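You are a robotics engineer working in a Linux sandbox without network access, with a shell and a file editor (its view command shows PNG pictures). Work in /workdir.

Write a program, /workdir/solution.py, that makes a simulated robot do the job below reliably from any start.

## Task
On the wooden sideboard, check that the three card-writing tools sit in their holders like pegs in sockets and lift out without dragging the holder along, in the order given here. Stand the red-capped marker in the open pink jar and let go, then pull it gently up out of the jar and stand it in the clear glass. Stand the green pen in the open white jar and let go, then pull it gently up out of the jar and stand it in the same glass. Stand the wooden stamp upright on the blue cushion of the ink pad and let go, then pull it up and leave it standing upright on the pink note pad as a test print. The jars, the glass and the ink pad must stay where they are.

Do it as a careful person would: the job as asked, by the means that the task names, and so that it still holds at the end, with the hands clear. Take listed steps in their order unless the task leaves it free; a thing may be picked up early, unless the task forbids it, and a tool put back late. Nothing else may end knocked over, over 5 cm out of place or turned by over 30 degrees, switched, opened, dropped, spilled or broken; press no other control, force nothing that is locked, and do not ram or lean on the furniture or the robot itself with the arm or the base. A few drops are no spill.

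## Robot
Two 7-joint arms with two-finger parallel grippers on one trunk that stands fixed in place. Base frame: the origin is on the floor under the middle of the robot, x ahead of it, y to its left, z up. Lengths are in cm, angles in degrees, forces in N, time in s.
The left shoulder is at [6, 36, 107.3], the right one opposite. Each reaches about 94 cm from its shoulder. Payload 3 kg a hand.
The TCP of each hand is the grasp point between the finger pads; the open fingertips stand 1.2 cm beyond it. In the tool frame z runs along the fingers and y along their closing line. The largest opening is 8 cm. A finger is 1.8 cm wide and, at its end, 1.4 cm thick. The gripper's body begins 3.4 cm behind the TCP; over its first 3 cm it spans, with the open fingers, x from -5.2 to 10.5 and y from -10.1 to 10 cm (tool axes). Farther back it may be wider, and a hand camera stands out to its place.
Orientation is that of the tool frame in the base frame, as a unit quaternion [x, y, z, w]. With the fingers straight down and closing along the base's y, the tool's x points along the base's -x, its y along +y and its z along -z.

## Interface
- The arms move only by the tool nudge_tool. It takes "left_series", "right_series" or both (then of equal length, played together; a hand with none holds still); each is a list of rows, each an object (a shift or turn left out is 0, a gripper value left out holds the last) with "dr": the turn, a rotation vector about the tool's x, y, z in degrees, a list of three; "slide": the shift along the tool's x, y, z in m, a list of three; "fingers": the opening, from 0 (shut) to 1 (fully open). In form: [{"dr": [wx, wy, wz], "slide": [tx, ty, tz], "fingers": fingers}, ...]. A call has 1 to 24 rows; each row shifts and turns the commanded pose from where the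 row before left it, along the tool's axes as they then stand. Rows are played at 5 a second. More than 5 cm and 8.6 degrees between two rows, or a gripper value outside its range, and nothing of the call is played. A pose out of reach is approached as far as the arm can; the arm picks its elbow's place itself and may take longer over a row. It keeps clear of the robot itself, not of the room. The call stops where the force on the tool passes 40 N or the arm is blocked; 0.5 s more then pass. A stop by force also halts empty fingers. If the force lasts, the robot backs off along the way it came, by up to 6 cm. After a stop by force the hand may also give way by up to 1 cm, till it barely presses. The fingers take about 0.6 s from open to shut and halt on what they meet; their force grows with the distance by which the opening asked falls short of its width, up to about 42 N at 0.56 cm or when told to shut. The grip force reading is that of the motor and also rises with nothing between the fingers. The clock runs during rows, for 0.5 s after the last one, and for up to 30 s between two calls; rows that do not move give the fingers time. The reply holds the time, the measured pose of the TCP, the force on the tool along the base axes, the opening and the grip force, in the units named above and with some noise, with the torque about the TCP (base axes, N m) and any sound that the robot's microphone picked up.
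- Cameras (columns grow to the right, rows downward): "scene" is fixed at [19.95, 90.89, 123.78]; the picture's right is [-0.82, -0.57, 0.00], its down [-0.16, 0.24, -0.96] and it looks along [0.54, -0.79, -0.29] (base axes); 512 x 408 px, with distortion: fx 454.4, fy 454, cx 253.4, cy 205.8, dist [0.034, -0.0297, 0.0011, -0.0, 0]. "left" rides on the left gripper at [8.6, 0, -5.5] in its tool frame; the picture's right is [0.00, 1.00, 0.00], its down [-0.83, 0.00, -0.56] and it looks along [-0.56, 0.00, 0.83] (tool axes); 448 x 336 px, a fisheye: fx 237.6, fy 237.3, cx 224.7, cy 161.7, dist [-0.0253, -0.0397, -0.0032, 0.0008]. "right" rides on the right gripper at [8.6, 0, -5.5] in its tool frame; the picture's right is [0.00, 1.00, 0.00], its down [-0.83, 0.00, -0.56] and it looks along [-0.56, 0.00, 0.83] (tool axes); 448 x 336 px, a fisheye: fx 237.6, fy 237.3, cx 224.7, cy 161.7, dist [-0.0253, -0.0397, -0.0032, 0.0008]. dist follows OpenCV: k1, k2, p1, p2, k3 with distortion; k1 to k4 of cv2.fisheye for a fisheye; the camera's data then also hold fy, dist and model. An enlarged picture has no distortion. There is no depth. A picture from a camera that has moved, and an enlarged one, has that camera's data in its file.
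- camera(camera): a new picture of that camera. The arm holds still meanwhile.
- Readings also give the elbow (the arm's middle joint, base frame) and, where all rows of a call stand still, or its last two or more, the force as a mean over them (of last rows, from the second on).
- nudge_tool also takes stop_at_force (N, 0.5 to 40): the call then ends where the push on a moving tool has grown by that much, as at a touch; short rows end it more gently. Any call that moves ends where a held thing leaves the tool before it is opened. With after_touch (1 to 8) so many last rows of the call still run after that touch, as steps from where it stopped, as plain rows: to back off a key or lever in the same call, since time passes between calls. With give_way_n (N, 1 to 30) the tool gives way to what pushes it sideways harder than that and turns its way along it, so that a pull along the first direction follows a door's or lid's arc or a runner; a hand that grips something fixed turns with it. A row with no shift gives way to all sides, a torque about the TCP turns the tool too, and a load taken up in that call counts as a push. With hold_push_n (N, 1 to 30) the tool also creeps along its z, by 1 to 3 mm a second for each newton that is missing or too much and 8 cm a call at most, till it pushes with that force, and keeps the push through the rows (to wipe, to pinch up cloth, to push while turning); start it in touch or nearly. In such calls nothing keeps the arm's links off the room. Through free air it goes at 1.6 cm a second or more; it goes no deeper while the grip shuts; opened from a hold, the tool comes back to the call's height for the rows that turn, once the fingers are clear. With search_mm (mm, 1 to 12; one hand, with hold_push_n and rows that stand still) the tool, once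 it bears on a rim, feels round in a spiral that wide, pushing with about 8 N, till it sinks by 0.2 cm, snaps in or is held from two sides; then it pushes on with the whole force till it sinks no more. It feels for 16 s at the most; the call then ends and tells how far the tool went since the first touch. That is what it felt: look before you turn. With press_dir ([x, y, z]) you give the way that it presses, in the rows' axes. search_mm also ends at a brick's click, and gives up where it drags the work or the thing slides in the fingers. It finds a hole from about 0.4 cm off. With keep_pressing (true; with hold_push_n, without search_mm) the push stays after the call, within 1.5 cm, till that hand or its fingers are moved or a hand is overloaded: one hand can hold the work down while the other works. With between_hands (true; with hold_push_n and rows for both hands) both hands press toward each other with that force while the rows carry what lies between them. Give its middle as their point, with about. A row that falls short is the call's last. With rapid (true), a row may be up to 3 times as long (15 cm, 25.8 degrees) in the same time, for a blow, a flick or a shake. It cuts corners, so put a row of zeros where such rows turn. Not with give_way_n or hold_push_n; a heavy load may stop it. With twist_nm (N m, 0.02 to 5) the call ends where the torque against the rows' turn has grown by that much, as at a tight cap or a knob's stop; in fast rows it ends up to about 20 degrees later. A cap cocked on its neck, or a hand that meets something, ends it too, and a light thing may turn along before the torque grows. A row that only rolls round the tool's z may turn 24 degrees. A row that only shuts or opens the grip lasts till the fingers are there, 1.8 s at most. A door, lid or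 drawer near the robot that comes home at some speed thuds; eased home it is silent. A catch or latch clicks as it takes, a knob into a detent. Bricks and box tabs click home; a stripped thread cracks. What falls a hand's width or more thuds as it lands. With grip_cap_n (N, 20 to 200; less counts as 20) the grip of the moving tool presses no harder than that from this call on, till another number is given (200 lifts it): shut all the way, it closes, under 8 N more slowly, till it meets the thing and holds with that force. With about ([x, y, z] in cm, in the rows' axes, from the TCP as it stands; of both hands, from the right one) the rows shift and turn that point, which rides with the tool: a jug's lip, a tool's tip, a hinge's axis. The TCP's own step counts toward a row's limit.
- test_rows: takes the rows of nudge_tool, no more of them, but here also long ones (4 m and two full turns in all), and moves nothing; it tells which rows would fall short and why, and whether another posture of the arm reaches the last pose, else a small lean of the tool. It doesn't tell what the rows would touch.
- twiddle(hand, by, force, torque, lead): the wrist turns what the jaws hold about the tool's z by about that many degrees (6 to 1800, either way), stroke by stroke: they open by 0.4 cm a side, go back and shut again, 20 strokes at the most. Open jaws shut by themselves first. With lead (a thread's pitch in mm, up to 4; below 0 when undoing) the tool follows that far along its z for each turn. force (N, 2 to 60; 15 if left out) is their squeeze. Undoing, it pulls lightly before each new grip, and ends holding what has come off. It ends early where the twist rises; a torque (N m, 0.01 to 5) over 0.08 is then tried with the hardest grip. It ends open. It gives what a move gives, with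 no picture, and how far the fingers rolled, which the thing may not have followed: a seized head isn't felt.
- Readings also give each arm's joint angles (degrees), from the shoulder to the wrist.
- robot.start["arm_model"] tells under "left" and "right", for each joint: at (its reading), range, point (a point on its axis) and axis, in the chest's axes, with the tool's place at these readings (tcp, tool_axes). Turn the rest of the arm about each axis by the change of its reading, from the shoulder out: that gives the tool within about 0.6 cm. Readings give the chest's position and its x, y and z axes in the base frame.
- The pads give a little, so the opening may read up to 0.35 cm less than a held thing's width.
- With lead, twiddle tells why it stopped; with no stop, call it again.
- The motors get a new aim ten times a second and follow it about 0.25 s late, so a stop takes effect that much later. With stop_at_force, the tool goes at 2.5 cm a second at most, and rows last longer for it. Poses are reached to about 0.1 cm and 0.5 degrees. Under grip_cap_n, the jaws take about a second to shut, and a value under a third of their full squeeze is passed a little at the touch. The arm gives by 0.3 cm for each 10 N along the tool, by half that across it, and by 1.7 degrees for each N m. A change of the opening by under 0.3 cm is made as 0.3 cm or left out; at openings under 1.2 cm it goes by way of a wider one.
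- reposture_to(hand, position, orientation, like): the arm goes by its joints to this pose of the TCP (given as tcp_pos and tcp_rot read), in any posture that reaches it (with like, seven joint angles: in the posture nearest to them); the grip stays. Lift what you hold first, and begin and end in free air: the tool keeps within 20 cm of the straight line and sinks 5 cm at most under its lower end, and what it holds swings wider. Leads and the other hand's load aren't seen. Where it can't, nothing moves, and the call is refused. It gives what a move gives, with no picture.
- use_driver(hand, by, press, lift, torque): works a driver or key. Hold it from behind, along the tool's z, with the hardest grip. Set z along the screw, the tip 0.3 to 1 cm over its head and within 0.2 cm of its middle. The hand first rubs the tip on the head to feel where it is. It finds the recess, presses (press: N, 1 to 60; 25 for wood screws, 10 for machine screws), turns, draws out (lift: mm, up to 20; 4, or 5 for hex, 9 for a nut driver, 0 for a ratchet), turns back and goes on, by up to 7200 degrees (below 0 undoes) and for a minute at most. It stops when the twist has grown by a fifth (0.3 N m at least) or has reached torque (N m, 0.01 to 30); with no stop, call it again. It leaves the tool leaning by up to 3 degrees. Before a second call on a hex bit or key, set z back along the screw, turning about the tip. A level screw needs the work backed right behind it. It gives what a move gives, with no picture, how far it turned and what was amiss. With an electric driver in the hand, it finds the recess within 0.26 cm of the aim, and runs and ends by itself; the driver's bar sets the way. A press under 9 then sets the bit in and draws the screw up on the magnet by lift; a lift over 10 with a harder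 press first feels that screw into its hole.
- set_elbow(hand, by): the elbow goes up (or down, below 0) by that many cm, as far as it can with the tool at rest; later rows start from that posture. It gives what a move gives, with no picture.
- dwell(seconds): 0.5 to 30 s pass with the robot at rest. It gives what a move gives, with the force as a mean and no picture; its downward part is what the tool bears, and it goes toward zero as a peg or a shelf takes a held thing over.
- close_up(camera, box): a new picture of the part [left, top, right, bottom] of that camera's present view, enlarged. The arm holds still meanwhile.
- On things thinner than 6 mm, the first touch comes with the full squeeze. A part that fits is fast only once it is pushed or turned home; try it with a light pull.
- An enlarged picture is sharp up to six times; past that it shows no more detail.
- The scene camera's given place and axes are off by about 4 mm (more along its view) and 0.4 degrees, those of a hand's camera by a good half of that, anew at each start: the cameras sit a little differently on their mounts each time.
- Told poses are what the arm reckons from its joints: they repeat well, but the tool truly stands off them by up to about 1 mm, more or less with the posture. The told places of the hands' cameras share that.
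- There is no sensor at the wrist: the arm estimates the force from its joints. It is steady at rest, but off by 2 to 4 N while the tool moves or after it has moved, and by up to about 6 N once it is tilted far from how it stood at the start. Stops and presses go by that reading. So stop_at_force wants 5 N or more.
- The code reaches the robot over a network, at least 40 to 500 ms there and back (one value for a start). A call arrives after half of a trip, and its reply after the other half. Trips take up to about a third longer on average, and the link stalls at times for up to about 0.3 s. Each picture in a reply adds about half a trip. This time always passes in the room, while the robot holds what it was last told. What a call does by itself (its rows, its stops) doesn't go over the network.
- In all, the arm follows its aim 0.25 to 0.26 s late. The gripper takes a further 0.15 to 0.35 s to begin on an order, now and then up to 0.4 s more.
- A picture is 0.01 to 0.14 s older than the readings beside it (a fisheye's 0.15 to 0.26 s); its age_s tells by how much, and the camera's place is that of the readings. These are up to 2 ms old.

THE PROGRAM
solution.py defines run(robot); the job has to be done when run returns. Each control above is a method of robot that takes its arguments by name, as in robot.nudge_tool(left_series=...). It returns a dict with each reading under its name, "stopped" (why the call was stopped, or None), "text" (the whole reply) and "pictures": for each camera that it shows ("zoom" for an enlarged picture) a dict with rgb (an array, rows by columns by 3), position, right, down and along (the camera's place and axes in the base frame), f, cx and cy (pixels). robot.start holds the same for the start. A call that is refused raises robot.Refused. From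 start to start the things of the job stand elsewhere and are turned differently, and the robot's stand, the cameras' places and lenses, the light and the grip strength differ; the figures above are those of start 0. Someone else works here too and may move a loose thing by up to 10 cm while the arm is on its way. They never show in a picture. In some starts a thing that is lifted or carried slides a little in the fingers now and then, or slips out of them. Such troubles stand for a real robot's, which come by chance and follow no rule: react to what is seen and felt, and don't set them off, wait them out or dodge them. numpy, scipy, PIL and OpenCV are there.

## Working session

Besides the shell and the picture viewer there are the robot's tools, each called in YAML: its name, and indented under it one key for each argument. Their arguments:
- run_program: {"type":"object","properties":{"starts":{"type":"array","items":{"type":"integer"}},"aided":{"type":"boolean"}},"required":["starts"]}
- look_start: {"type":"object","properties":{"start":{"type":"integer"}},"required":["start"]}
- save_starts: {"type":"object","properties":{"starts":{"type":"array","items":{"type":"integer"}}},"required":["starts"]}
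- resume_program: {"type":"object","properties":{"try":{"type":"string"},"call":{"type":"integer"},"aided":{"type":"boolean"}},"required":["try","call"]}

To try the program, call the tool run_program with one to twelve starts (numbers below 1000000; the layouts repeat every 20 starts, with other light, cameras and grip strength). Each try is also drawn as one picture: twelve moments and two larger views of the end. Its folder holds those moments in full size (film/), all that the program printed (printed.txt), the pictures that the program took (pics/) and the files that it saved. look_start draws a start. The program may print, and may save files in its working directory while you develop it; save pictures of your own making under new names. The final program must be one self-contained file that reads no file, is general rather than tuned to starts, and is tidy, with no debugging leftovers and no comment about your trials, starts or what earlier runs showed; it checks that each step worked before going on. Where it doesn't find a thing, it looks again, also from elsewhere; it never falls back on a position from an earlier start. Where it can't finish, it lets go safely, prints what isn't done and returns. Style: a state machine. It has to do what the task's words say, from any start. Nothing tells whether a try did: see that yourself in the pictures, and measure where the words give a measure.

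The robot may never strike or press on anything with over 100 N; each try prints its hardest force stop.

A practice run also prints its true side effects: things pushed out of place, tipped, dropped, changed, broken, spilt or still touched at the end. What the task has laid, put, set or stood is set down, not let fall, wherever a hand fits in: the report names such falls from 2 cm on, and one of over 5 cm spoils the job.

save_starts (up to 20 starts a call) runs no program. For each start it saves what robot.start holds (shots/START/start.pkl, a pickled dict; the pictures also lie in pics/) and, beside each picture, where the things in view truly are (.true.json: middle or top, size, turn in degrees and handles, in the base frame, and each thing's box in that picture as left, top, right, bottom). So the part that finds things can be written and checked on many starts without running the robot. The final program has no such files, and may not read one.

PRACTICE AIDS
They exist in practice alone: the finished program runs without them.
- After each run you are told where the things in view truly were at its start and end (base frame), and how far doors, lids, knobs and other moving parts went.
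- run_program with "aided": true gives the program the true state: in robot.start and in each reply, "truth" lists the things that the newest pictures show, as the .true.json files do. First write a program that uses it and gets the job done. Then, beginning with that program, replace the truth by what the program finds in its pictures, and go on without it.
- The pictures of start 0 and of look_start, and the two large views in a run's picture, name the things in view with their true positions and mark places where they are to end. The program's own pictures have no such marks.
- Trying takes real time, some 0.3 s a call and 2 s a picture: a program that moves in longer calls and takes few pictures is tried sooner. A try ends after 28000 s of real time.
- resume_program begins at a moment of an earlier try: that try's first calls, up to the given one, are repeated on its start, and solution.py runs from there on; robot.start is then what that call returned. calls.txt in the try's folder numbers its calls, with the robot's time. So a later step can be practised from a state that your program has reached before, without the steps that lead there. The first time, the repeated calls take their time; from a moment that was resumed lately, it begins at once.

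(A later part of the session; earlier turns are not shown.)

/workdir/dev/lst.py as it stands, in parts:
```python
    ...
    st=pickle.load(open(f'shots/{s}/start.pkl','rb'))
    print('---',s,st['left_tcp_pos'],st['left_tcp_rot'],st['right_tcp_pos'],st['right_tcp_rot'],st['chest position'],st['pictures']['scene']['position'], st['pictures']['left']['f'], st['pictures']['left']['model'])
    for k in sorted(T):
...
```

View /workdir/dev/m0.png

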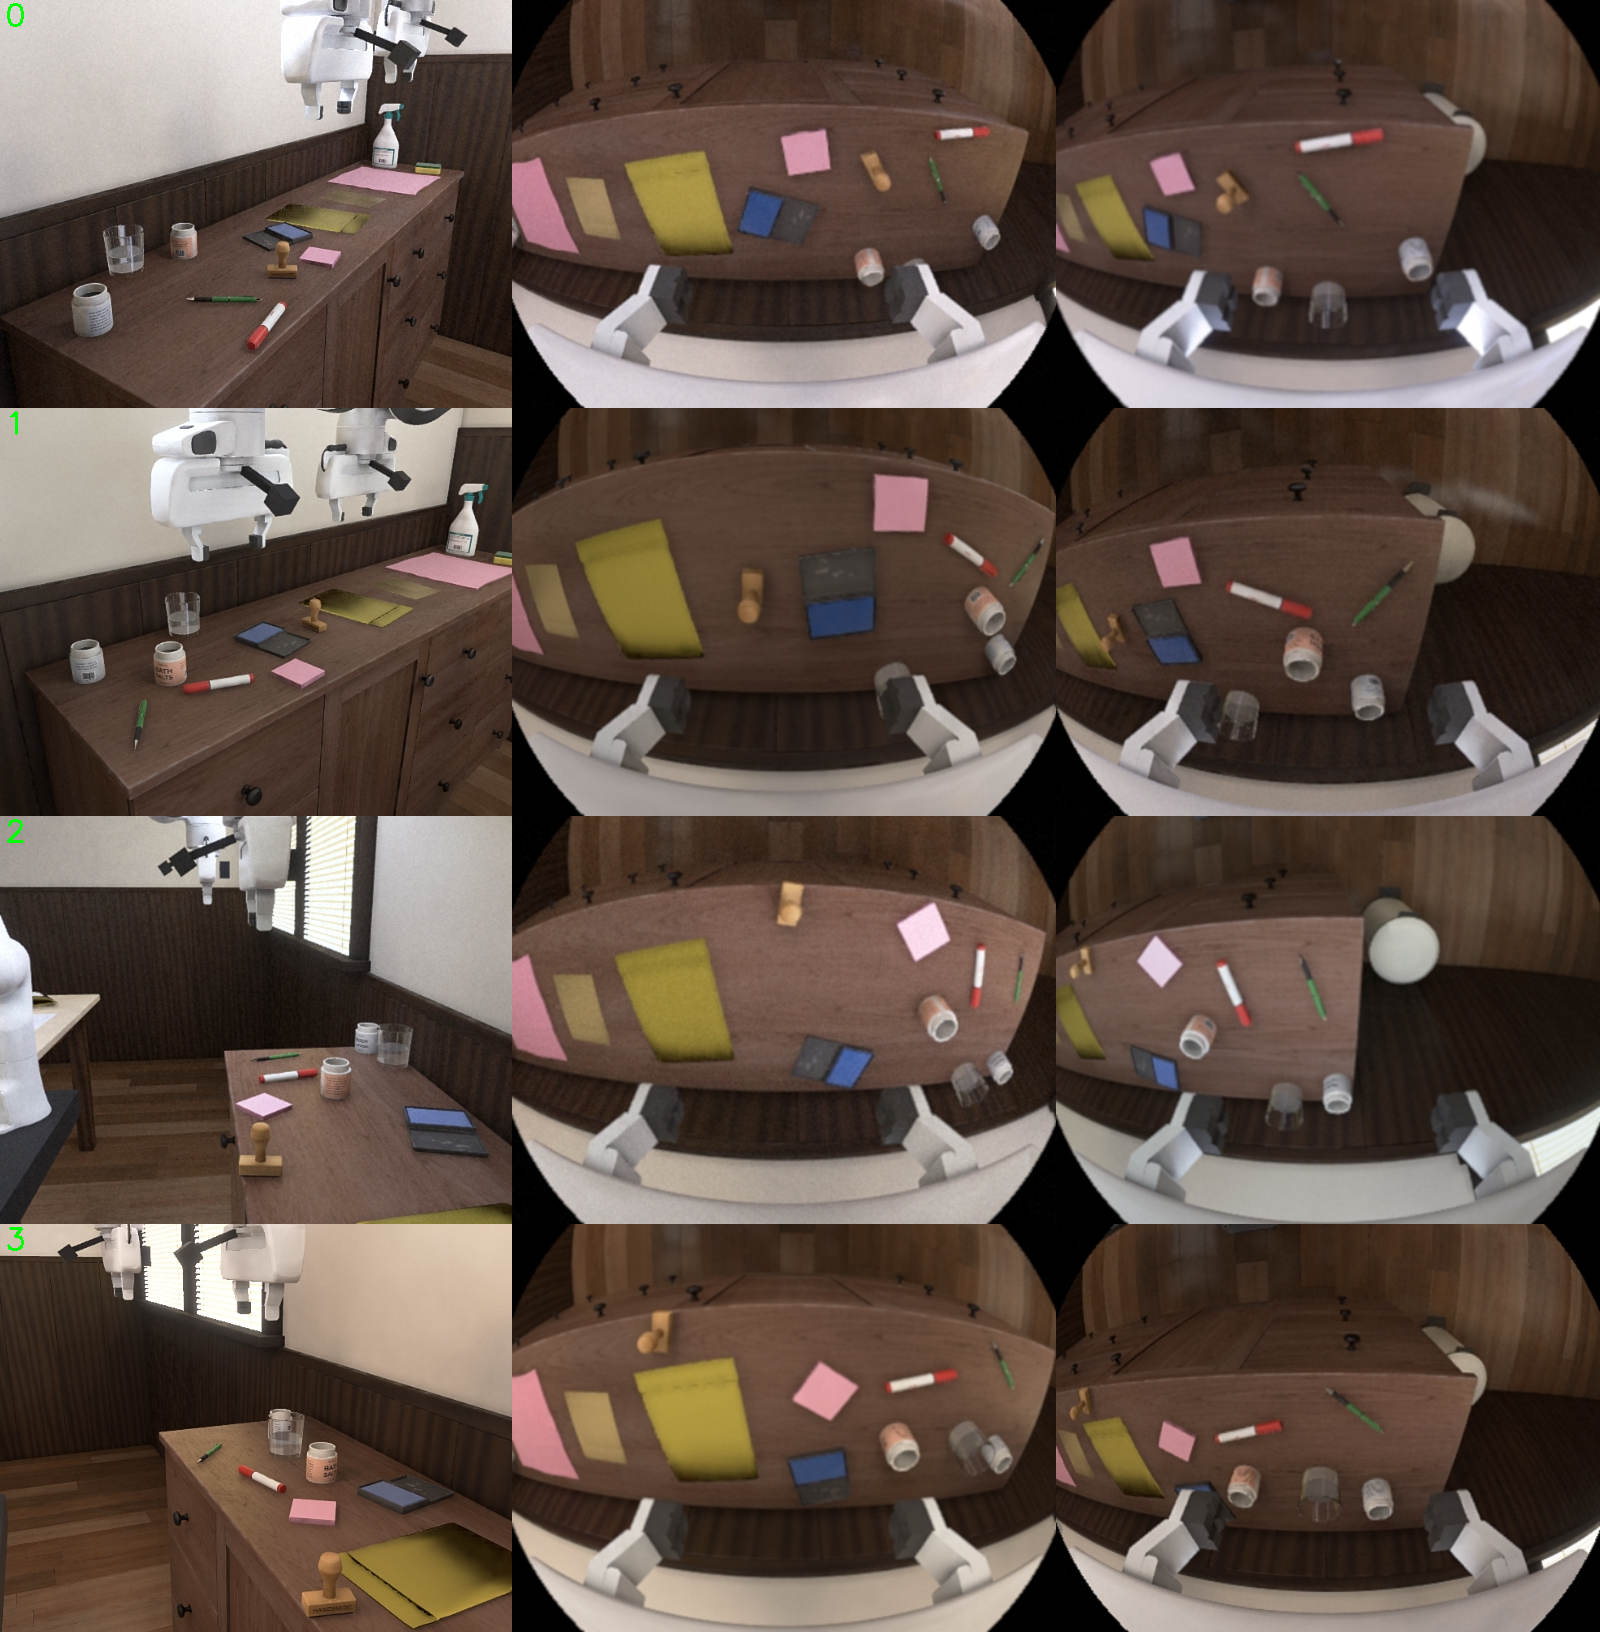

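```bash
cd /workdir && cat > dev/mont.py <<'E'
import cv2,numpy as np,sys
rows=[]
for s in map(int,sys.argv[1:]):
    ims=[cv2.imread(f'shots/{s}/pics/000_{c}.png') for c in ('scene','right','left')]
    ims=[cv2.resize(i,(int(i.shape[1]*336/i.shape[0]),336)) for i in ims]
    r=np.hstack(ims); cv2.putText(r,str(s),(5,25),0,1,(0,255,0),2); rows.append(r)
cv2.imwrite(f'dev/m.png',np.vstack(rows))
E
python3 dev/mont.py 10 13 6 17
```

```text
(no output)
```

View /workdir/dev/m.png

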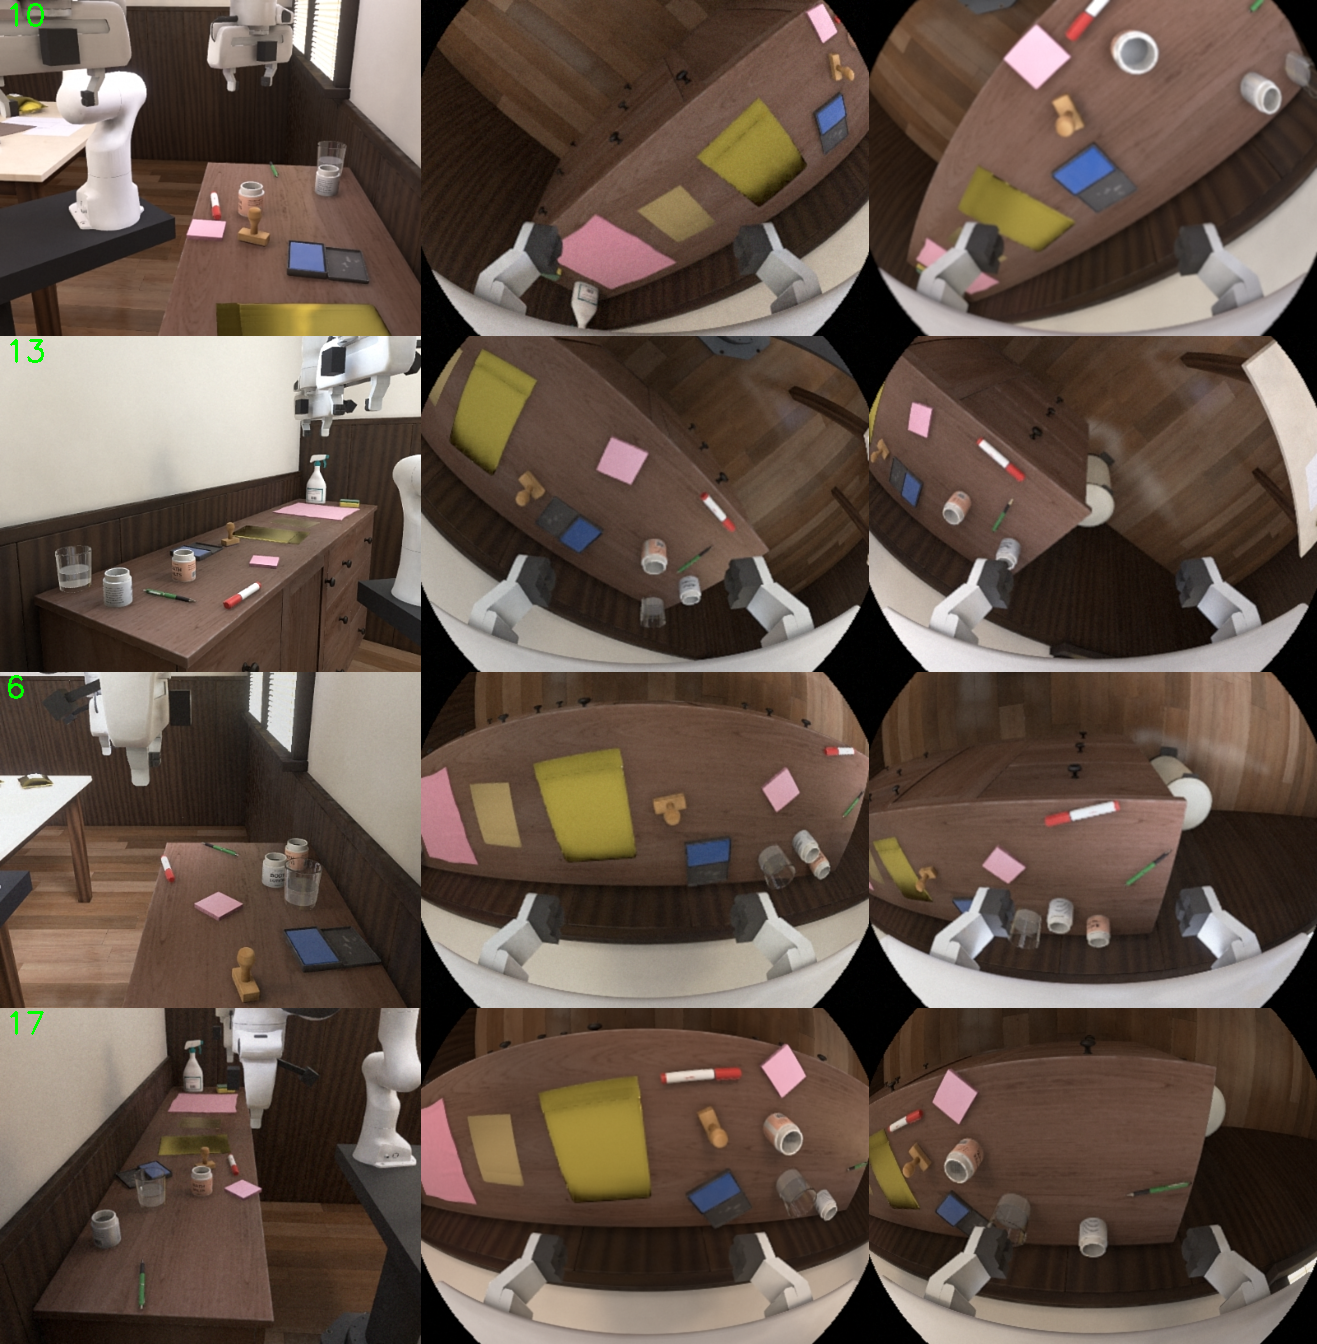

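```bash
cd /workdir && cat > solution.py <<'E'
import numpy as np, pickle, os, time
from scipy.spatial.transform import Rotation as Rot
def run(robot):
    print(os.getcwd(), os.listdir('.'), os.path.exists('/workdir/dev'))
    print([m for m in dir(robot) if not m.startswith('_')])
    s=robot.start
    print(s['truth'])
    out={}
    def cu(name,cam,box):
        r=robot.close_up(camera=cam,box=box)
        out[name]=r
        print(name,r['text'][:300],{k:{a:(b if a!='rgb' else b.shape) for a,b in p.items()} for k,p in r['pictures'].items()})
    cu('jar','scene',[55,275,130,345])
    cu('glass','scene',[85,215,165,285])
    cu('salts','scene',[150,215,220,270])
    cu('stamp','scene',[240,215,345,285])
    cu('pens','scene',[180,280,295,355])
    cu('hand','scene',[270,0,430,125])
    cu('lw','left',[100,80,340,280])
    r=robot.nudge_tool(left_series=[dict(slide=[0,0,0.02])]*3)
    print(r['text'],r.keys(),r['pictures'].keys())
    r=robot.test_rows(left_series=[dict(slide=[-0.2,0,0.0]),dict(slide=[-0.3,0,0.0]),dict(dr=[0,-45,0])])
    print(r)
    r=robot.reposture_to(hand='left',position=[55,30,110],orientation=[1,0,0,0])
    print(r['text'])
    r=robot.camera(camera='left')
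    print(r['text'],r.keys())
    r=robot.set_elbow(hand='left',by=-10)
    print(r['text'])
    r=robot.nudge_tool(left_series=[dict(slide=[0,0,-0.01])]*10)
    print(r['text'])
    pickle.dump(out,open('out.pkl','wb'))
E
```

```text
(no output)
```

run_program:
  starts: [0]
  aided: true

```text
start 0: the program ran to its end; ended at 12 s after 13 calls; force stops 0; side effects: none; picture: runs/002_start0/film.png
truly, at the start (base frame, cm): marker pen middle [56.0, 34.7, 82.9], turned 101.0 degrees; empty salts jar middle [88.8, 19.4, 85.4], turned 93.0 degrees; water glass middle [92.8, 32.9, 86.6], turned -20.0 degrees; pen middle [67.7, 31.7, 82.5], turned 33.0 degrees; empty lotion jar middle [80.1, 50.7, 85.4], turned 22.0 degrees; rubber stamp middle [64.1, 16.4, 85.8], turned -149.0 degrees; ink pad top [75.1, -4.9, 83.4], turned -18.0 degrees; sticky notes middle [61.6, 3.8, 82.5], turned 100.0 degrees; ink pad middle [76.2, -1.5, 82.8], turned -18.0 degrees
truly, at the end (base frame, cm): marker pen middle [56.0, 34.7, 82.9], turned 101.0 degrees; empty salts jar middle [88.8, 19.4, 85.4], turned 93.0 degrees; water glass middle [92.8, 32.9, 86.6], turned -20.0 degrees; pen middle [67.7, 31.7, 82.5], turned 33.0 degrees; empty lotion jar middle [80.1, 50.7, 85.4], turned 22.0 degrees; rubber stamp middle [64.1, 16.4, 85.8], turned -149.0 degrees; ink pad top [75.1, -4.9, 83.4], turned -18.0 degrees; sticky notes middle [61.6, 3.8, 82.5], turned 100.0 degrees; ink pad middle [76.2, -1.5, 82.8], turned -18.0 degrees
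 3.8, 82.5], 'size': [7.6, 7.6, 1.0], 'yaw': 100.0, 'tilt': 0, 'foot_top_z': [82.0, 83.0]}, {'name': 'ink pad', 'centre': [76.2, -1.5, 82.8], 'size': [11.0, 14.4, 1.6], 'yaw': -18.0, 'tilt': 0, 'foot_top_z': [82.0, 83.6]}], 'pictures': {}}
clock: 7.4
left_tcp_pos: [55.04, 29.98, 109.99]
left_tcp_rot: [1.0, -0.001, 0.0, -0.001]
left_wrist_force: [-2.9, -0.5, -0.4]
left_ft_torque: [0.11, -0.18, 0.21]
left_grip_width: 8.0
left_gripper_force: 0.1
left_joint angles: [100.0, -59.7, -69.1, 121.4, -53.8, 90.1, -132.9]
left_elbow: [18.11, 60.09, 125.8]
right_tcp_pos: [48.53, 0.15, 122.19]
right_tcp_rot: [0.001, 1.0, 0.0, 0.0]
right_wrist_force: [0.8, 0.3, 0.7]
right_ft_torque: [-0.04, 0.01, -0.03]
right_grip_width: 8.0
right_gripper_force: 0.0
right_joint angles: [34.6, -0.6, 5.7, 96.9, 0.0, 83.6, 40.4]
right_elbow: [11.99, -30.8, 139.0]
chest position: [0.02, 0.01, 107.33]
chest axes: [[1.0, -0.0001, 0.0], [0.0001, 1.0, 0.0], [0.0, 0.0, 1.0]]
taken dict_keys(['stopped', 'text', 'taken', 'truth', 'pictures'])
clock: 9.1
left_tcp_pos: [55.02, 30.0, 110.0]
left_tcp_rot: [1.0, 0.0, 0.001, 0.0]
left_wrist_force: [-2.5, 0.9, 0.0]
left_ft_torque: [-0.11, -0.2, 0.01]
left_grip_width: 8.0
left_gripper_force: 0.0
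left_joint angles: [110.7, -81.9, -63.0, 119.5, -68.7, 108.7, -124.3]
left_elbow: [23.71, 62.22, 115.5]
right_tcp_pos: [48.53, 0.15, 122.19]
right_tcp_rot: [0.001, 1.0, 0.0, 0.0]
right_wrist_force: [1.0, 0.7, 0.4]
right_ft_torque: [0.05, 0.04, 0.06]
right_grip_width: 8.0
right_gripper_force: 0.0
right_joint angles: [34.6, -0.6, 5.7, 96.9, 0.0, 83.6, 40.4]
right_elbow: [11.99, -30.8, 139.0]
chest position: [0.02, 0.01, 107.33]
chest axes: [[1.0, -0.0001, -0.0001], [0.0001, 1.0, 0.0], [0.0001, 0.0, 1.0]]
clock: 11.9
left_tcp_pos: [54.96, 29.99, 120.03]
left_tcp_rot: [1.0, 0.0, 0.001, 0.0]
left_wrist_force: [-1.6, 1.1, -2.5]
left_ft_torque: [-0.03, -0.11, -0.04]
left_grip_width: 8.0
left_gripper_force: 0.1
left_joint angles: [114.9, -73.5, -55.9, 107.3, -61.6, 115.4, -126.3]
left_elbow: [24.4, 59.39, 120.69]
right_tcp_pos: [48.52, 0.18, 122.19]
right_tcp_rot: [0.001, 1.0, 0.0, 0.0]
right_wrist_force: [0.4, 0.6, 0.0]
right_ft_torque: [0.08, 0.07, -0.02]
right_grip_width: 8.0
right_gripper_force: 0.1
right_joint angles: [34.6, -0.6, 5.7, 96.9, 0.0, 83.7, 40.4]
right_elbow: [11.99, -30.8, 139.0]
left joints allow a turn about the tool's z of: [90.0, -280.0]
chest position: [0.02, 0.03, 107.33]
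chest axes: [[1.0, 0.0, -0.0001], [0.0, 1.0, -0.0002], [0.0001, 0.0002, 1.0]]
```

```bash
cd /workdir && ls -R runs/002_start0 | head -60; cut -c1-700 runs/002_start0/printed.txt | head -50; cat runs/002_start0/calls.txt
```

```text
runs/002_start0:
calls.txt
film
film.png
out.pkl
pics
printed.txt
solution.py

runs/002_start0/film:
00_0s.png
01_0s.png
02_0s.png
03_7s.png
04_7s.png
05_7s.png
06_7s.png
07_7s.png
08_7s.png
09_12s.png
10_12s.png
11_12s.png

runs/002_start0/pics:
000_left.json
000_left.png
000_right.json
000_right.png
000_scene.json
000_scene.png
001_zoom.json
001_zoom.png
002_zoom.json
002_zoom.png
003_zoom.json
003_zoom.png
004_zoom.json
004_zoom.png
005_zoom.json
005_zoom.png
006_zoom.json
006_zoom.png
007_zoom.json
007_zoom.png
012_left.json
012_left.png
/workdir/runs/002_start0 ['.link', 'solution.py', 'printed.txt', 'pics'] True
['Refused', 'start']
[{'name': 'marker pen', 'centre': [56.0, 34.7, 82.9], 'size': [13.5, 2.0, 1.8], 'yaw': 101.0, 'tilt': 0, 'foot_top_z': [82.0, 83.8]}, {'name': 'empty salts jar', 'centre': [88.8, 19.4, 85.4], 'size': [6.0, 6.0, 6.9], 'yaw': 93.0, 'tilt': 0, 'foot_top_z': [82.0, 88.9]}, {'name': 'water glass', 'centre': [92.8, 32.9, 86.6], 'size': [8.0, 7.8, 9.2], 'yaw': -20.0, 'tilt': 0, 'foot_top_z': [82.0, 91.2]}, {'name': 'pen', 'centre': [67.7, 31.7, 82.5], 'size': [14.2, 1.2, 1.0], 'yaw': 33.0, 'tilt': 0, 'foot_top_z': [82.0, 83.0]}, {'name': 'empty lotion jar', 'centre': [80.1, 50.7, 85.4], 'size': [6.0, 6.0, 6.9], 'yaw': 22.0, 'tilt': 0, 'foot_top_z': [82.0, 88.9]}, {'name': 'rubber stamp', 'centre': 
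jar 5.87 times; it has an f, cx and cy of its own {'zoom': {'position': array([ 19.95,  90.89, 123.78]), 'right': array([-0.824 , -0.5665,  0.    ]), 'down': array([-0.1641,  0.2386, -0.9572]), 'along': array([ 0.5423, -0.7887, -0.2896]), 'f': 2667.9, 'cx': 1195.3, 'cy': -403.5, 'age_s': 0.023, 'rgb': (410, 512, 3)}}
glass 5.85 times; it has an f, cx and cy of its own {'zoom': {'position': array([ 19.95,  90.89, 123.78]), 'right': array([-0.824 , -0.5665,  0.    ]), 'down': array([-0.1641,  0.2386, -0.9572]), 'along': array([ 0.5423, -0.7887, -0.2896]), 'f': 2658.6, 'cx': 1004.5, 'cy': -53.1, 'age_s': 0.027, 'rgb': (410, 512, 3)}}
salts 7.33 times; it has an f, cx and cy of its own {'zoom': {'position': array([ 19.95,  90.89, 123.78]), 'right': array([-0.824 , -0.5665,  0.    ]), 'down': array([-0.1641,  0.2386, -0.9572]), 'along': array([ 0.5423, -0.7887, -0.2896]), 'f': 3331.0, 'cx': 756.3, 'cy': -64.0, 'age_s': 0.044, 'rgb': (410, 512, 3)}}
stamp 4.88 times; it has an f, cx and cy of its own {'zoom': {'position': array([ 19.95,  90.89, 123.78]), 'right': array([-0.824 , -0.5665,  0.    ]), 'down': array([-0.1641,  0.2386, -0.9572]), 'along': array([ 0.5423, -0.7887, -0.2896]), 'f': 2218.2, 'cx': 65.5, 'cy': -10.8, 'age_s': 0.047, 'rgb': (410, 512, 3)}}
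pens 4.46 times; it has an f, cx and cy of its own {'zoom': {'position': array([ 19.95,  90.89, 123.78]), 'right': array([-0.824 , -0.5665,  0.    ]), 'down': array([-0.1641,  0.2386, -0.9572]), 'along': array([ 0.5423, -0.7887, -0.2896]), 'f': 2027.3, 'cx': 326.7, 'cy': -292.1, 'age_s': 0.054, 'rgb': (410, 512, 3)}}
hand 3.21 times; it has an f, cx and cy of its own {'zoom': {'position': array([ 19.95,  90.89, 123.78]), 'right': array([-0.824 , -0.5665,  0.    ]), 'down': array([-0.1641,  0.2386, -0.9572]), 'along': array([ 0.5423, -0.7887, -0.2896]), 'f': 1460.7, 'cx': -53.1, 'cy': 664.0, 'age_s': 0.025, 'rgb': (410, 512, 3)}}
lw 1.49 times; it has an f, cx and cy of its own {'zoom': {'position': array([ 38.53,  33.17, 124.05]), 'right': array([-4.e-04,  1.e+00,  2.e-04]), 'down': array([8.273e-01, 3.000e-04, 5.617e-01]), 'along': array([ 5.617e-01,  3.000e-04, -8.273e-01]), 'f': 353.0, 'cx': 235.3, 'cy': 183.9, 'age_s': 0.197, 'rgb': (448, 448, 3)}}
clock: 3.2
left_tcp_pos: [47.03, 33.3, 112.64]
left_tcp_rot: [0.0, 1.0, 0.0, -0.001]
left_wrist_force: [-0.3, 0.5, 0.0]
left_ft_torque: [-0.05, -0.09, 0.18]
left_grip_width: 8.0
left_gripper_force: 0.1
left_joint angles: [0.1, -26.1, 3.2, 136.9, 1.5, 69.3, 2.4]
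left_elbow: [-0.51, 35.6, 139.29]
right_tcp_pos: [48.53, 0.16, 122.19]
right_tcp_rot: [0.001, 1.0, 0.0, 0.0]
right_wrist_force: [0.3, -0.4, 0.6]
right_ft_torque: [0.06, 0.04, 0.03]
right_grip_width: 8.0
right_gripper_force: 0.2
right_joint angles: [34.6, -0.6, 5.7, 96.9, 0.0, 83.6, 40.4]
right_elbow: [11.99, -30.8, 139.0]
left joints allow a turn about the tool's z of: [270.0, -170.0]
chest position: [0.02, 0.01, 107.33]
chest axes: [[1.0, 0.0, -0.0001], [0.0, 1.0, 0.0], [0.0001, 0.0, 1.0]] dict_keys(['stopped', 'text', 'clock', 'left_tcp_pos', 'left_tcp_rot', 'left_wrist_force', 'left_ft_torque', 'left_grip_width', 'left_gripper_force', 'left_joint angles', 'left_elbow', 'right_tcp_pos', 'right_tcp_rot', 'right_wrist_force', 'right_ft_torque', 'right_grip_width', 'right_gripper_force', 'right_joint angles', 'right_elbow', "left joints allow a turn about the tool's z of", 'chest position', 'chest axes', 'truth', 'pictures']) dict_keys([])
{'stopped': None, 'text': 'left hand would fall short: row 2, 3 (row 2: the arm is stretched; short by 15.2 cm and 0.0 degrees; another posture of the arm reaches the last pose)', 'left hand would fall short': 'row 2, 3 (row 2: the arm is stretched; short by 15.2 cm and 0.0 degrees; another posture of the arm reaches the last pose)', 'truth': [{'name': 'marker pen', 'centre': [56.0, 34.7, 82.9], 'size': [13.5, 2.0, 1.8], 'yaw': 101.0, 'tilt': 0, 'foot_top_z': [82.0, 83.8]}, {'name': 'empty salts jar', 'centre': [88.8, 19.4, 85.4], 'size': [6.0, 6.0, 6.9], 'yaw': 93.0, 'tilt': 0, 'foot_top_z': [82.0, 88.9]}, {'name': 'water glass', 'centre': [92.8, 32.9, 86.6], 'size': [8.0, 7.8, 9.2], 'yaw':
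clock: 7.4
left_tcp_pos: [55.04, 29.98, 109.99]
left_tcp_rot: [1.0, -0.001, 0.0, -0.001]
left_wrist_force: [-2.9, -0.5, -0.4]
left_ft_torque: [0.11, -0.18, 0.21]
left_grip_width: 8.0
left_gripper_force: 0.1
left_joint angles: [100.0, -59.7, -69.1, 121.4, -53.8, 90.1, -132.9]
left_elbow: [18.11, 60.09, 125.8]
right_tcp_pos: [48.53, 0.15, 122.19]
right_tcp_rot: [0.001, 1.0, 0.0, 0.0]
right_wrist_force: [0.8, 0.3, 0.7]
right_ft_torque: [-0.04, 0.01, -0.03]
right_grip_width: 8.0
right_gripper_force: 0.0
right_joint angles: [34.6, -0.6, 5.7, 96.9, 0.0, 83.6, 40.4]
right_elbow: [11.99, -30.8, 139.0]
chest position: [0.02, 0.01, 107.33]
chest axes: [[1.0, -0.0001, 0.0], [0.0001, 1.0, 0.0], [0.0, 0.0, 1.0]]
1 0.1 s close_up
2 0.4 s close_up
3 0.6 s close_up
4 0.9 s close_up
5 1.1 s close_up
6 1.4 s close_up
7 1.7 s close_up
8 3.2 s nudge_tool
9 3.4 s test_rows
10 7.4 s reposture_to
11 7.6 s camera
12 9.1 s set_elbow
13 11.9 s nudge_tool
```

```bash
cd /workdir && cat > dev/tile.py <<'E'
import cv2,numpy as np,sys
# usage: tile.py out cols size files...
out,cols,size=sys.argv[1],int(sys.argv[2]),int(sys.argv[3])
ims=[]
for f in sys.argv[4:]:
    i=cv2.imread(f); k=size/max(i.shape[:2]); i=cv2.resize(i,None,fx=k,fy=k,interpolation=cv2.INTER_AREA if k<1 else cv2.INTER_CUBIC)
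    cv2.putText(i,f.split('/')[-1][:-4],(3,12),0,0.4,(0,255,0),1); ims.append(i)
h=max(i.shape[0] for i in ims); w=max(i.shape[1] for i in ims)
ims=[np.pad(i,((0,h-i.shape[0]),(0,w-i.shape[1]),(0,0))) for i in ims]
while len(ims)%cols: ims.append(np.zeros_like(ims[0]))
cv2.imwrite(out,np.vstack([np.hstack(ims[i:i+cols]) for i in range(0,len(ims),cols)]))
E
python3 dev/tile.py dev/t.png 3 512 runs/002_start0/pics/00[1-6]_zoom.png
```

```text
(no output)
```

View /workdir/dev/t.png

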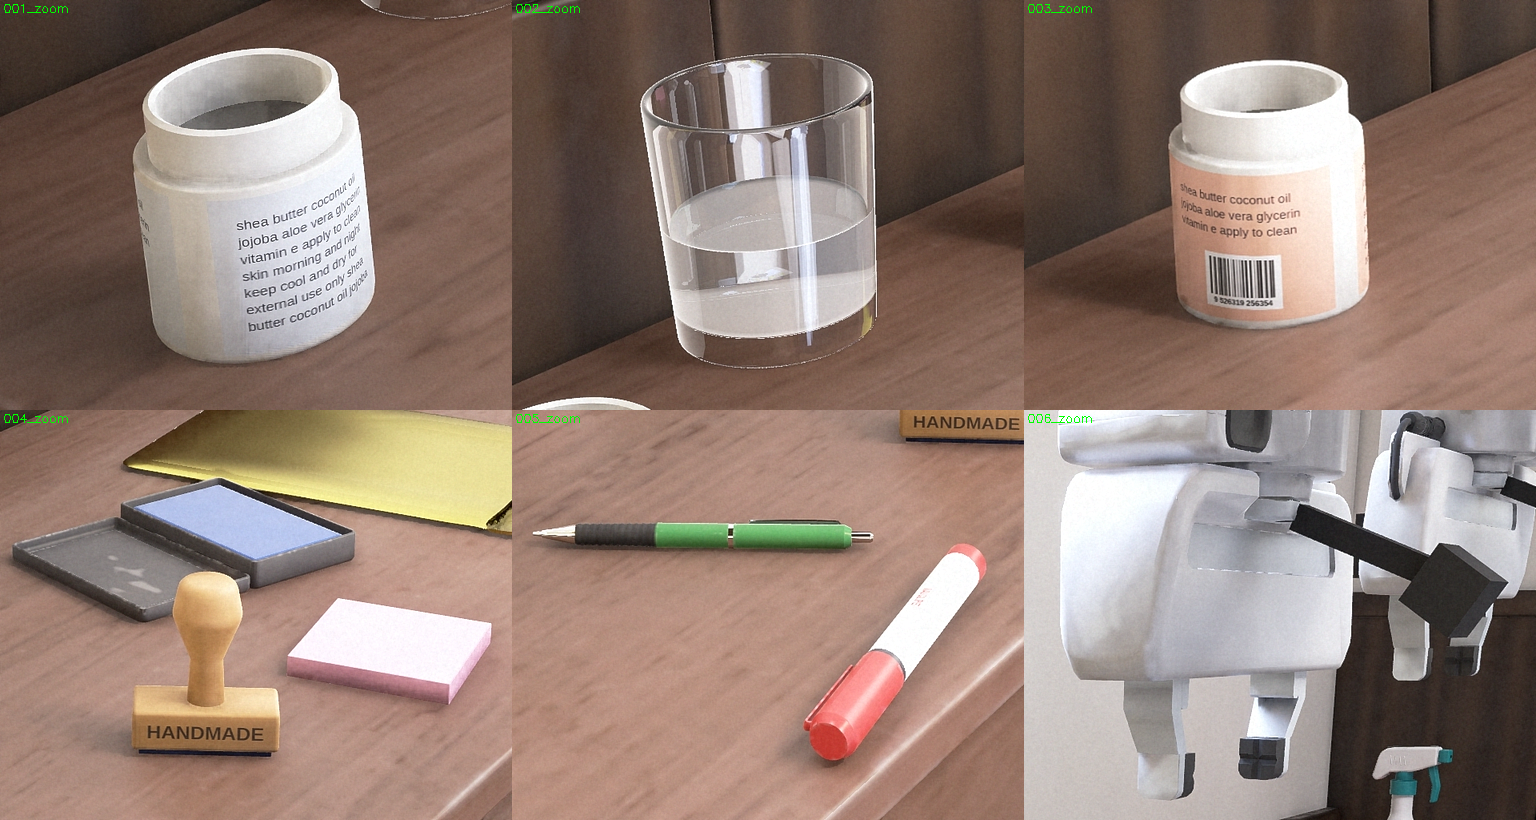

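```bash
cd /workdir && cat > dev/base.py <<'E'
import numpy as np, pickle, os, time, cv2
from scipy.spatial.transform import Rotation as Rot
def tool_R(az,tilt,roll=0):
    # fingers point down, tilted by tilt toward azimuth az; roll 0: camera on the underside
    return (Rot.from_euler('z',az,degrees=True)*Rot.from_euler('y',180-tilt,degrees=True)*Rot.from_euler('z',roll,degrees=True)).as_matrix()
def project(p,P):
    P=np.asarray(P,float); d=P-p['position']
    x,y,z=d@p['right'],d@p['down'],d@p['along']
    fx=p['f']; fy=p.get('fy',fx); m=p.get('model')
    if m=='fisheye':
        r=np.hypot(x,y)+1e-9; t=np.arctan2(r,z); k=p['dist']; t2=t*t
        s=t*(1+t2*(k[0]+t2*(k[1]+t2*(k[2]+t2*k[3]))))/r; a,b=x*s,y*s
    else:
        a,b=x/z,y/z
        if m=='radial':
            k=p['dist']; r2=a*a+b*b; s=1+r2*(k[0]+r2*(k[1]+r2*k[4]))
            a,b=a*s+2*k[2]*a*b+k[3]*(r2+2*a*a), b*s+k[2]*(r2+2*b*b)+2*k[3]*a*b
    return np.stack([p['cx']+fx*a,p['cy']+fy*b],-1)
E
cat dev/base.py > solution.py; cat >> solution.py <<'E'
def run(robot):
    s=robot.start; out=[]
    sc=s['pictures']['scene']
    def go(h,p,R,like=None):
        kw=dict(like=like) if like else {}
        r=robot.reposture_to(hand=h,position=list(map(float,p)),orientation=Rot.from_matrix(R).as_quat().tolist(),**kw)
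        print(h,p,r[h+'_tcp_pos'],r[h+'_joint angles'],r['clock']); return r
    def cu(name,cam,pic,P,half,r):
        c=project(pic,P); 
        z=robot.close_up(camera=cam,box=[int(max(0,c[0]-half)),int(max(0,c[1]-half)),int(c[0]+half),int(c[1]+half)])
        out.append((name,z['pictures']['zoom'],r)); print(name,z['text'])
    p=np.array([58,36,103.])
    az=np.degrees(np.arctan2(p[1]-sc['position'][1],p[0]-sc['position'][0]))
    r=go('left',p,tool_R(az+90,0))
    cu('side','scene',sc,p+[0,0,8],95,r)
    r=go('left',p,tool_R(az,0))
    cu('front','scene',sc,p+[0,0,8],95,r)
    r=go('left',p,tool_R(az+90,45))
    cu('side45','scene',sc,p+[-8,-5,8],150,r)
    T={t['name']:t for t in s['truth'] if 'centre' in t}
    for n,h in [('marker pen','left'),('pen','left'),('rubber stamp','left'),('empty salts jar','left'),('water glass','left'),('empty lotion jar','left')]:
        c=np.array(T[n]['centre'])
        R=tool_R(0,0); cam=c+[-17,0,24]; 
        r=go(h,cam-R@[8.6,0,-5.5],R)
        pic=robot.camera(camera=h)['pictures'][h]; out.append((n+'_raw',pic,r))
        cu(n,h,pic,c,65,r)
    pickle.dump(out,open('out.pkl','wb'))
E
```

```text
(no output)
```

run_program:
  starts: [0]
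  aided: true

```text
start 0: the program ran to its end; ended at 28 s after 24 calls; force stops 0; side effects: none; picture: runs/003_start0/film.png
truly, at the start (base frame, cm): marker pen middle [56.0, 34.7, 82.9], turned 101.0 degrees; empty salts jar middle [88.8, 19.4, 85.4], turned 93.0 degrees; water glass middle [92.8, 32.9, 86.6], turned -20.0 degrees; pen middle [67.7, 31.7, 82.5], turned 33.0 degrees; empty lotion jar middle [80.1, 50.7, 85.4], turned 22.0 degrees; rubber stamp middle [64.1, 16.4, 85.8], turned -149.0 degrees; ink pad top [75.1, -4.9, 83.4], turned -18.0 degrees; sticky notes middle [61.6, 3.8, 82.5], turned 100.0 degrees; ink pad middle [76.2, -1.5, 82.8], turned -18.0 degrees
truly, at the end (base frame, cm): marker pen middle [56.0, 34.7, 82.9], turned 101.0 degrees; empty salts jar middle [88.8, 19.4, 85.4], turned 93.0 degrees; water glass middle [92.8, 32.9, 86.6], turned -20.0 degrees; pen middle [67.7, 31.7, 82.5], turned 33.0 degrees; empty lotion jar middle [80.1, 50.7, 85.4], turned 22.0 degrees; rubber stamp middle [64.1, 16.4, 85.8], turned -149.0 degrees; ink pad top [75.1, -4.9, 83.4], turned -18.0 degrees; sticky notes middle [61.6, 3.8, 82.5], turned 100.0 degrees; ink pad middle [76.2, -1.5, 82.8], turned -18.0 degrees; top left sideboard drawer middle [68.3, 36.0, 64.6], slid to 0.0 (shut 0.0, open 32.8)
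truly, parts that move: top left sideboard drawer slides from 0 (shut) to 328 (open) mm: 0 at the start, 0 to 0 on the way, 0 at the end
left [ 58.  36. 103.] [57.98, 35.99, 102.96] [-5.5, -2.0, 5.5, 127.4, 0.2, 54.8, 34.6] 1.6
side 2.16 times; it has an f, cx and cy of its own
left [ 58.  36. 103.] [57.94, 36.0, 102.98] [-3.7, -2.0, 3.6, 127.3, 0.3, 54.9, -55.4] 4.9
front 2.16 times; it has an f, cx and cy of its own
left [ 58.  36. 103.] [58.04, 36.0, 103.05] [-73.6, -42.2, 85.6, 148.2, 46.4, 8.1, 12.3] 8.3
side45 1.37 times; it has an f, cx and cy of its own
left [ 47.6  34.7 101.4] [47.56, 34.71, 101.39] [-32.5, -22.2, 33.9, 147.2, 15.5, 52.5, -10.0] 10.9
marker pen 3.24 times; it has an f, cx and cy of its own
left [ 59.3  31.7 101. ] [59.31, 31.67, 100.96] [-12.1, 2.0, 16.8, 125.8, -0.7, 52.5, 5.2] 13.0
pen 3.24 times; it has an f, cx and cy of its own
left [ 55.7  16.4 104.3] [55.72, 16.37, 104.35] [113.0, -22.1, -86.2, 122.6, -25.2, 61.3, 40.0] 17.9
rubber stamp 3.24 times; it has an f, cx and cy of its own
left [ 80.4  19.4 103.9] [80.43, 19.45, 103.89] [30.5, 48.9, -33.3, 55.6, 24.7, 81.2, 3.1] 21.8
empty salts jar 3.25 times; it has an f, cx and cy of its own
left [ 84.4  32.9 105.1] [84.27, 32.89, 105.06] [4.2, 62.7, -7.9, 23.0, 7.3, 94.4, 1.2] 24.2
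water glass 3.24 times; it has an f, cx and cy of its own
left [ 71.7  50.7 103.9] [71.7, 50.77, 103.89] [-9.5, 23.6, -3.8, 90.9, 1.9, 65.6, -13.5] 27.5
empty lotion jar 3.24 times; it has an f, cx and cy of its own
```

```bash
cd /workdir && cat > dev/g1.py <<'E'
import sys; sys.path.insert(0,'dev')
from base import *
o=pickle.load(open('runs/003_start0/out.pkl','rb'))
ims=[]
for (n,p,r),ax in zip(o[:3],(0,1,0)):
    R=Rot.from_quat(r['left_tcp_rot']).as_matrix(); t=np.array(r['left_tcp_pos'])
    s=0.05; ext=13 if n!='side45' else 24
    if n=='side45': s=0.09
    u=np.arange(-ext,ext,s); v=np.arange(-2*ext+4,4,s); U,V=np.meshgrid(u,v)
    P=t+U[...,None]*R[:,ax]+V[...,None]*R[:,2]
    m=project(p,P).astype('f4'); im=cv2.remap(p['rgb'][...,::-1].copy(),m[...,0],m[...,1],cv2.INTER_CUBIC)
    for a in range(-30,30,2):
        x=int((a+ext)/s); y=int((a+2*ext-4)/s)
        cv2.line(im,(x,0),(x,8),(0,255,0)); cv2.putText(im,str(a),(x-8,20),0,.33,(0,255,0)); 
        cv2.line(im,(0,y),(8,y),(0,255,0)); cv2.putText(im,str(a),(10,y+3),0,.33,(0,255,0))
        for b in range(-50,30,2): cv2.circle(im,(x,int((b+2*ext-4)/s)),1,(0,200,0),-1)
    ims.append(cv2.resize(im,(520,520)))
cv2.imwrite('dev/t.png',np.hstack(ims))
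E
python3 dev/g1.py; ls runs/003_start0/pics/*.png | tr '\n' ' '; python3 dev/tile.py dev/t2.png 4 380 $(ls runs/003_start0/pics/*.png | tail -12)
```

```text
runs/003_start0/pics/000_left.png runs/003_start0/pics/000_right.png runs/003_start0/pics/000_scene.png runs/003_start0/pics/002_zoom.png runs/003_start0/pics/004_zoom.png runs/003_start0/pics/007_zoom.png runs/003_start0/pics/010_left.png runs/003_start0/pics/011_zoom.png runs/003_start0/pics/013_left.png runs/003_start0/pics/014_zoom.png runs/003_start0/pics/017_left.png runs/003_start0/pics/018_zoom.png runs/003_start0/pics/020_left.png runs/003_start0/pics/021_zoom.png runs/003_start0/pics/024_left.png runs/003_start0/pics/025_zoom.png runs/003_start0/pics/027_left.png runs/003_start0/pics/028_zoom.png 
```

View /workdir/dev/t.png

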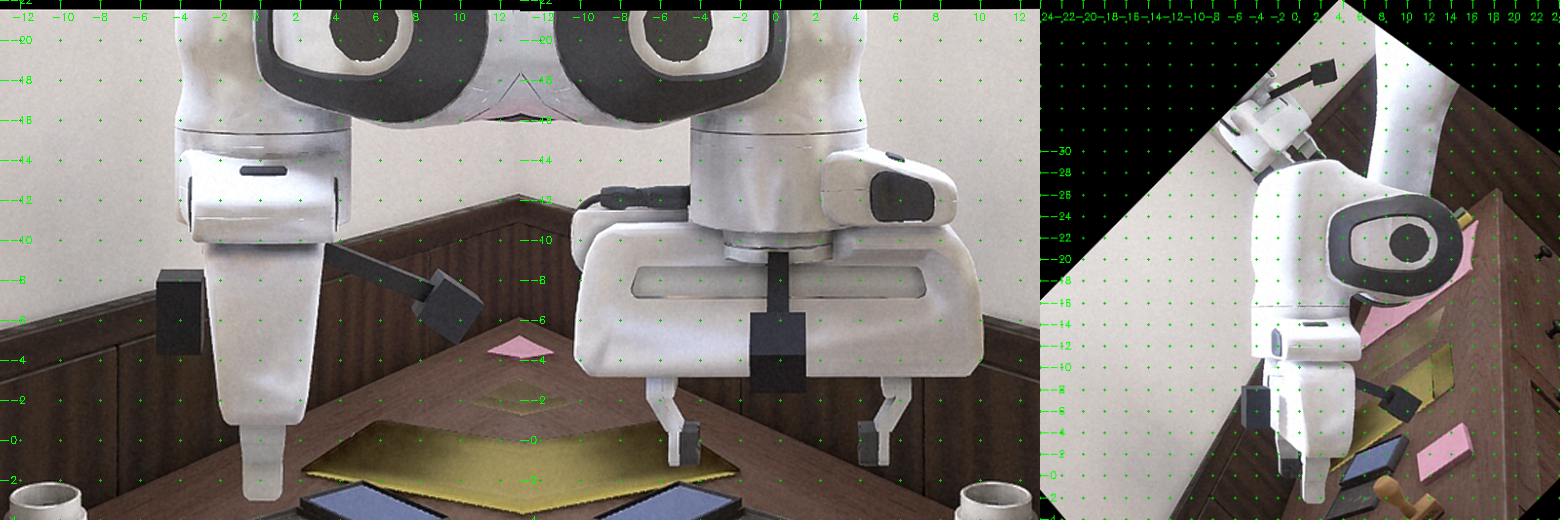

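View /workdir/dev/t2.png

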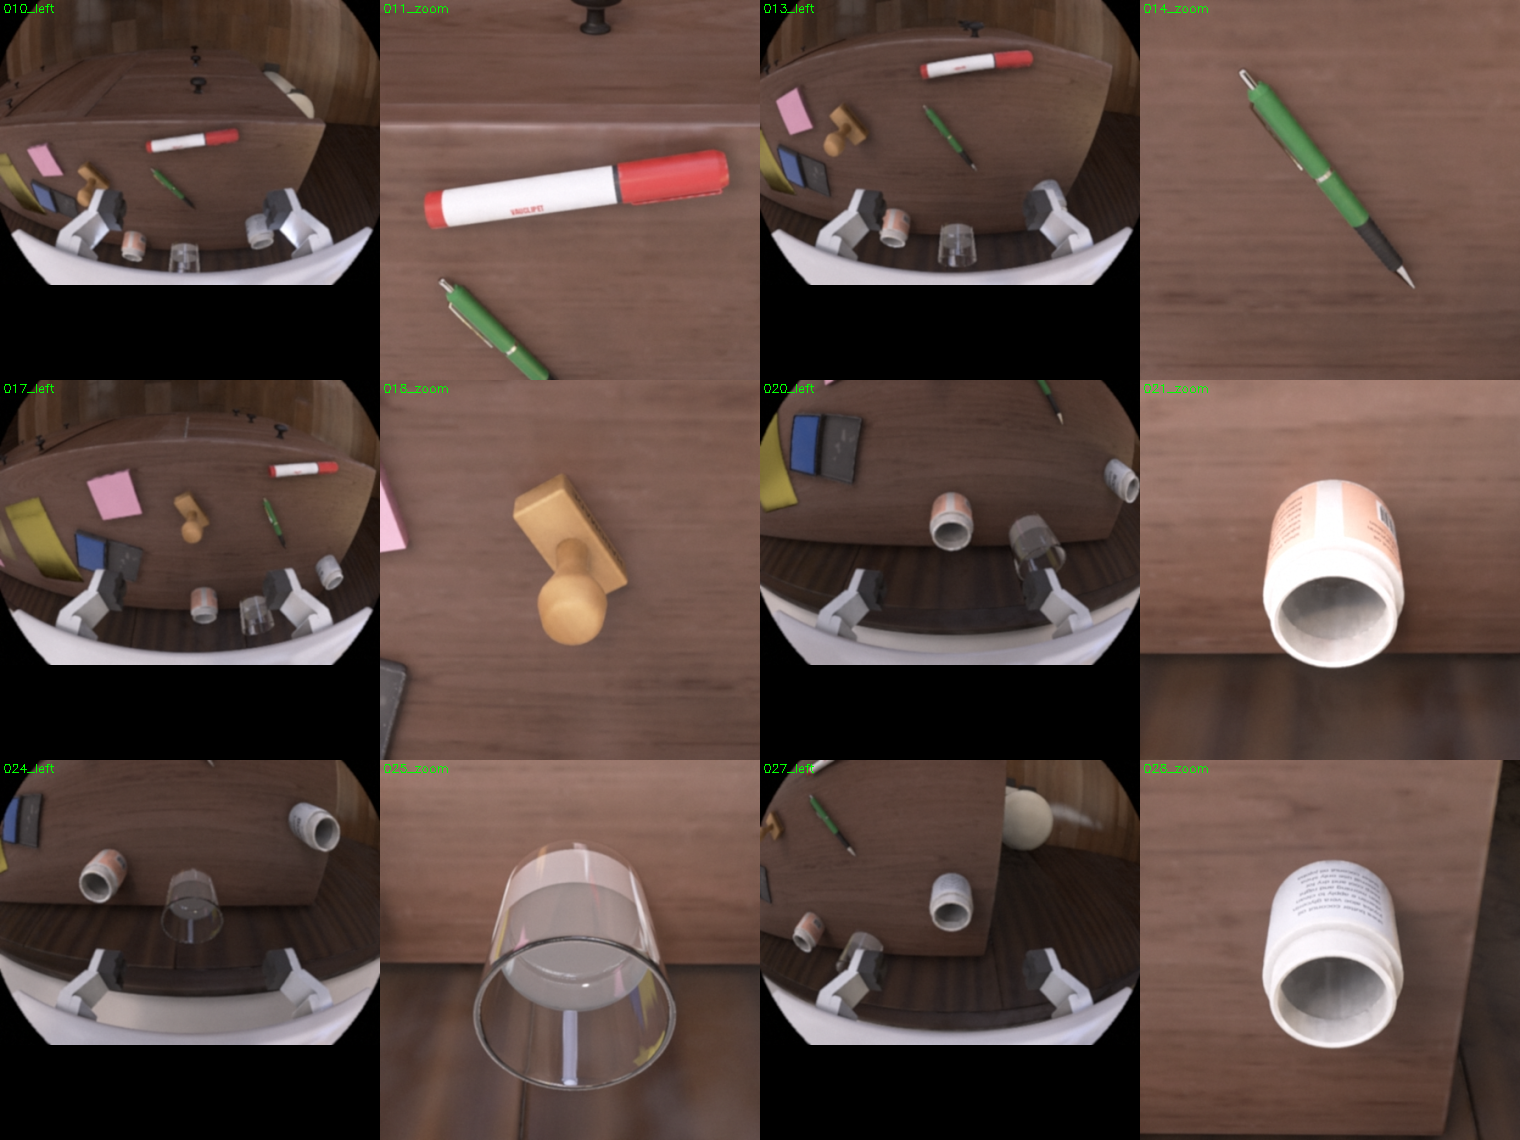

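```bash
cd /workdir && cat > dev/g2.py <<'E'
import sys; sys.path.insert(0,'dev')
from base import *
o=pickle.load(open('runs/002_start0/out.pkl','rb'))
o3={n:p for n,p,r in pickle.load(open('runs/003_start0/out.pkl','rb'))}
def rect(p,c,eu,ev,ur,vr,s=0.025):
    u=np.arange(*ur,s); v=np.arange(*vr,s)[::-1]; U,V=np.meshgrid(u,v)
    P=np.array(c)+U[...,None]*eu+V[...,None]*ev
    m=project(p,P).astype('f4'); im=cv2.remap(p['rgb'][...,::-1].copy(),m[...,0],m[...,1],cv2.INTER_CUBIC)
    for a in range(-10,12):
        x=int((a-ur[0])/s); y=int((vr[1]-a)/s)
        cv2.putText(im,str(a),(x-4,12),0,.35,(0,255,0)); cv2.putText(im,str(a),(2,y+3),0,.35,(0,255,0))
        for b in range(-10,12): cv2.circle(im,(x,int((vr[1]-b)/s)),1,(0,255,0),-1)
    return im
ims=[]
for n,c in [('jar',[80.1,50.7,82]),('glass',[92.8,32.9,82]),('stamp',[64.1,16.4,82])]:
    p=o[n]['pictures']['zoom']; d=np.array(c)-p['position']; d[2]=0; d/=np.linalg.norm(d)
    ims.append(rect(p,c,np.array([d[1],-d[0],0]),np.array([0,0,1.]),(-5,5),(-2.5,12)))
a=np.hstack(ims); ims=[]
for n,c,yaw in [('marker pen',[56,34.7,82.9],101),('pen',[67.7,31.7,82.5],33)]:
    y=np.radians(yaw)
    ims.append(rect(o3[n],c,np.array([np.cos(y),np.sin(y),0]),np.array([-np.sin(y),np.cos(y),0]),(-7.5,7.5),(-2,2)))
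cv2.imwrite('dev/t.png',np.vstack([a,np.hstack(ims)]))
E
python3 dev/g2.py
```

```text
(no output)
```

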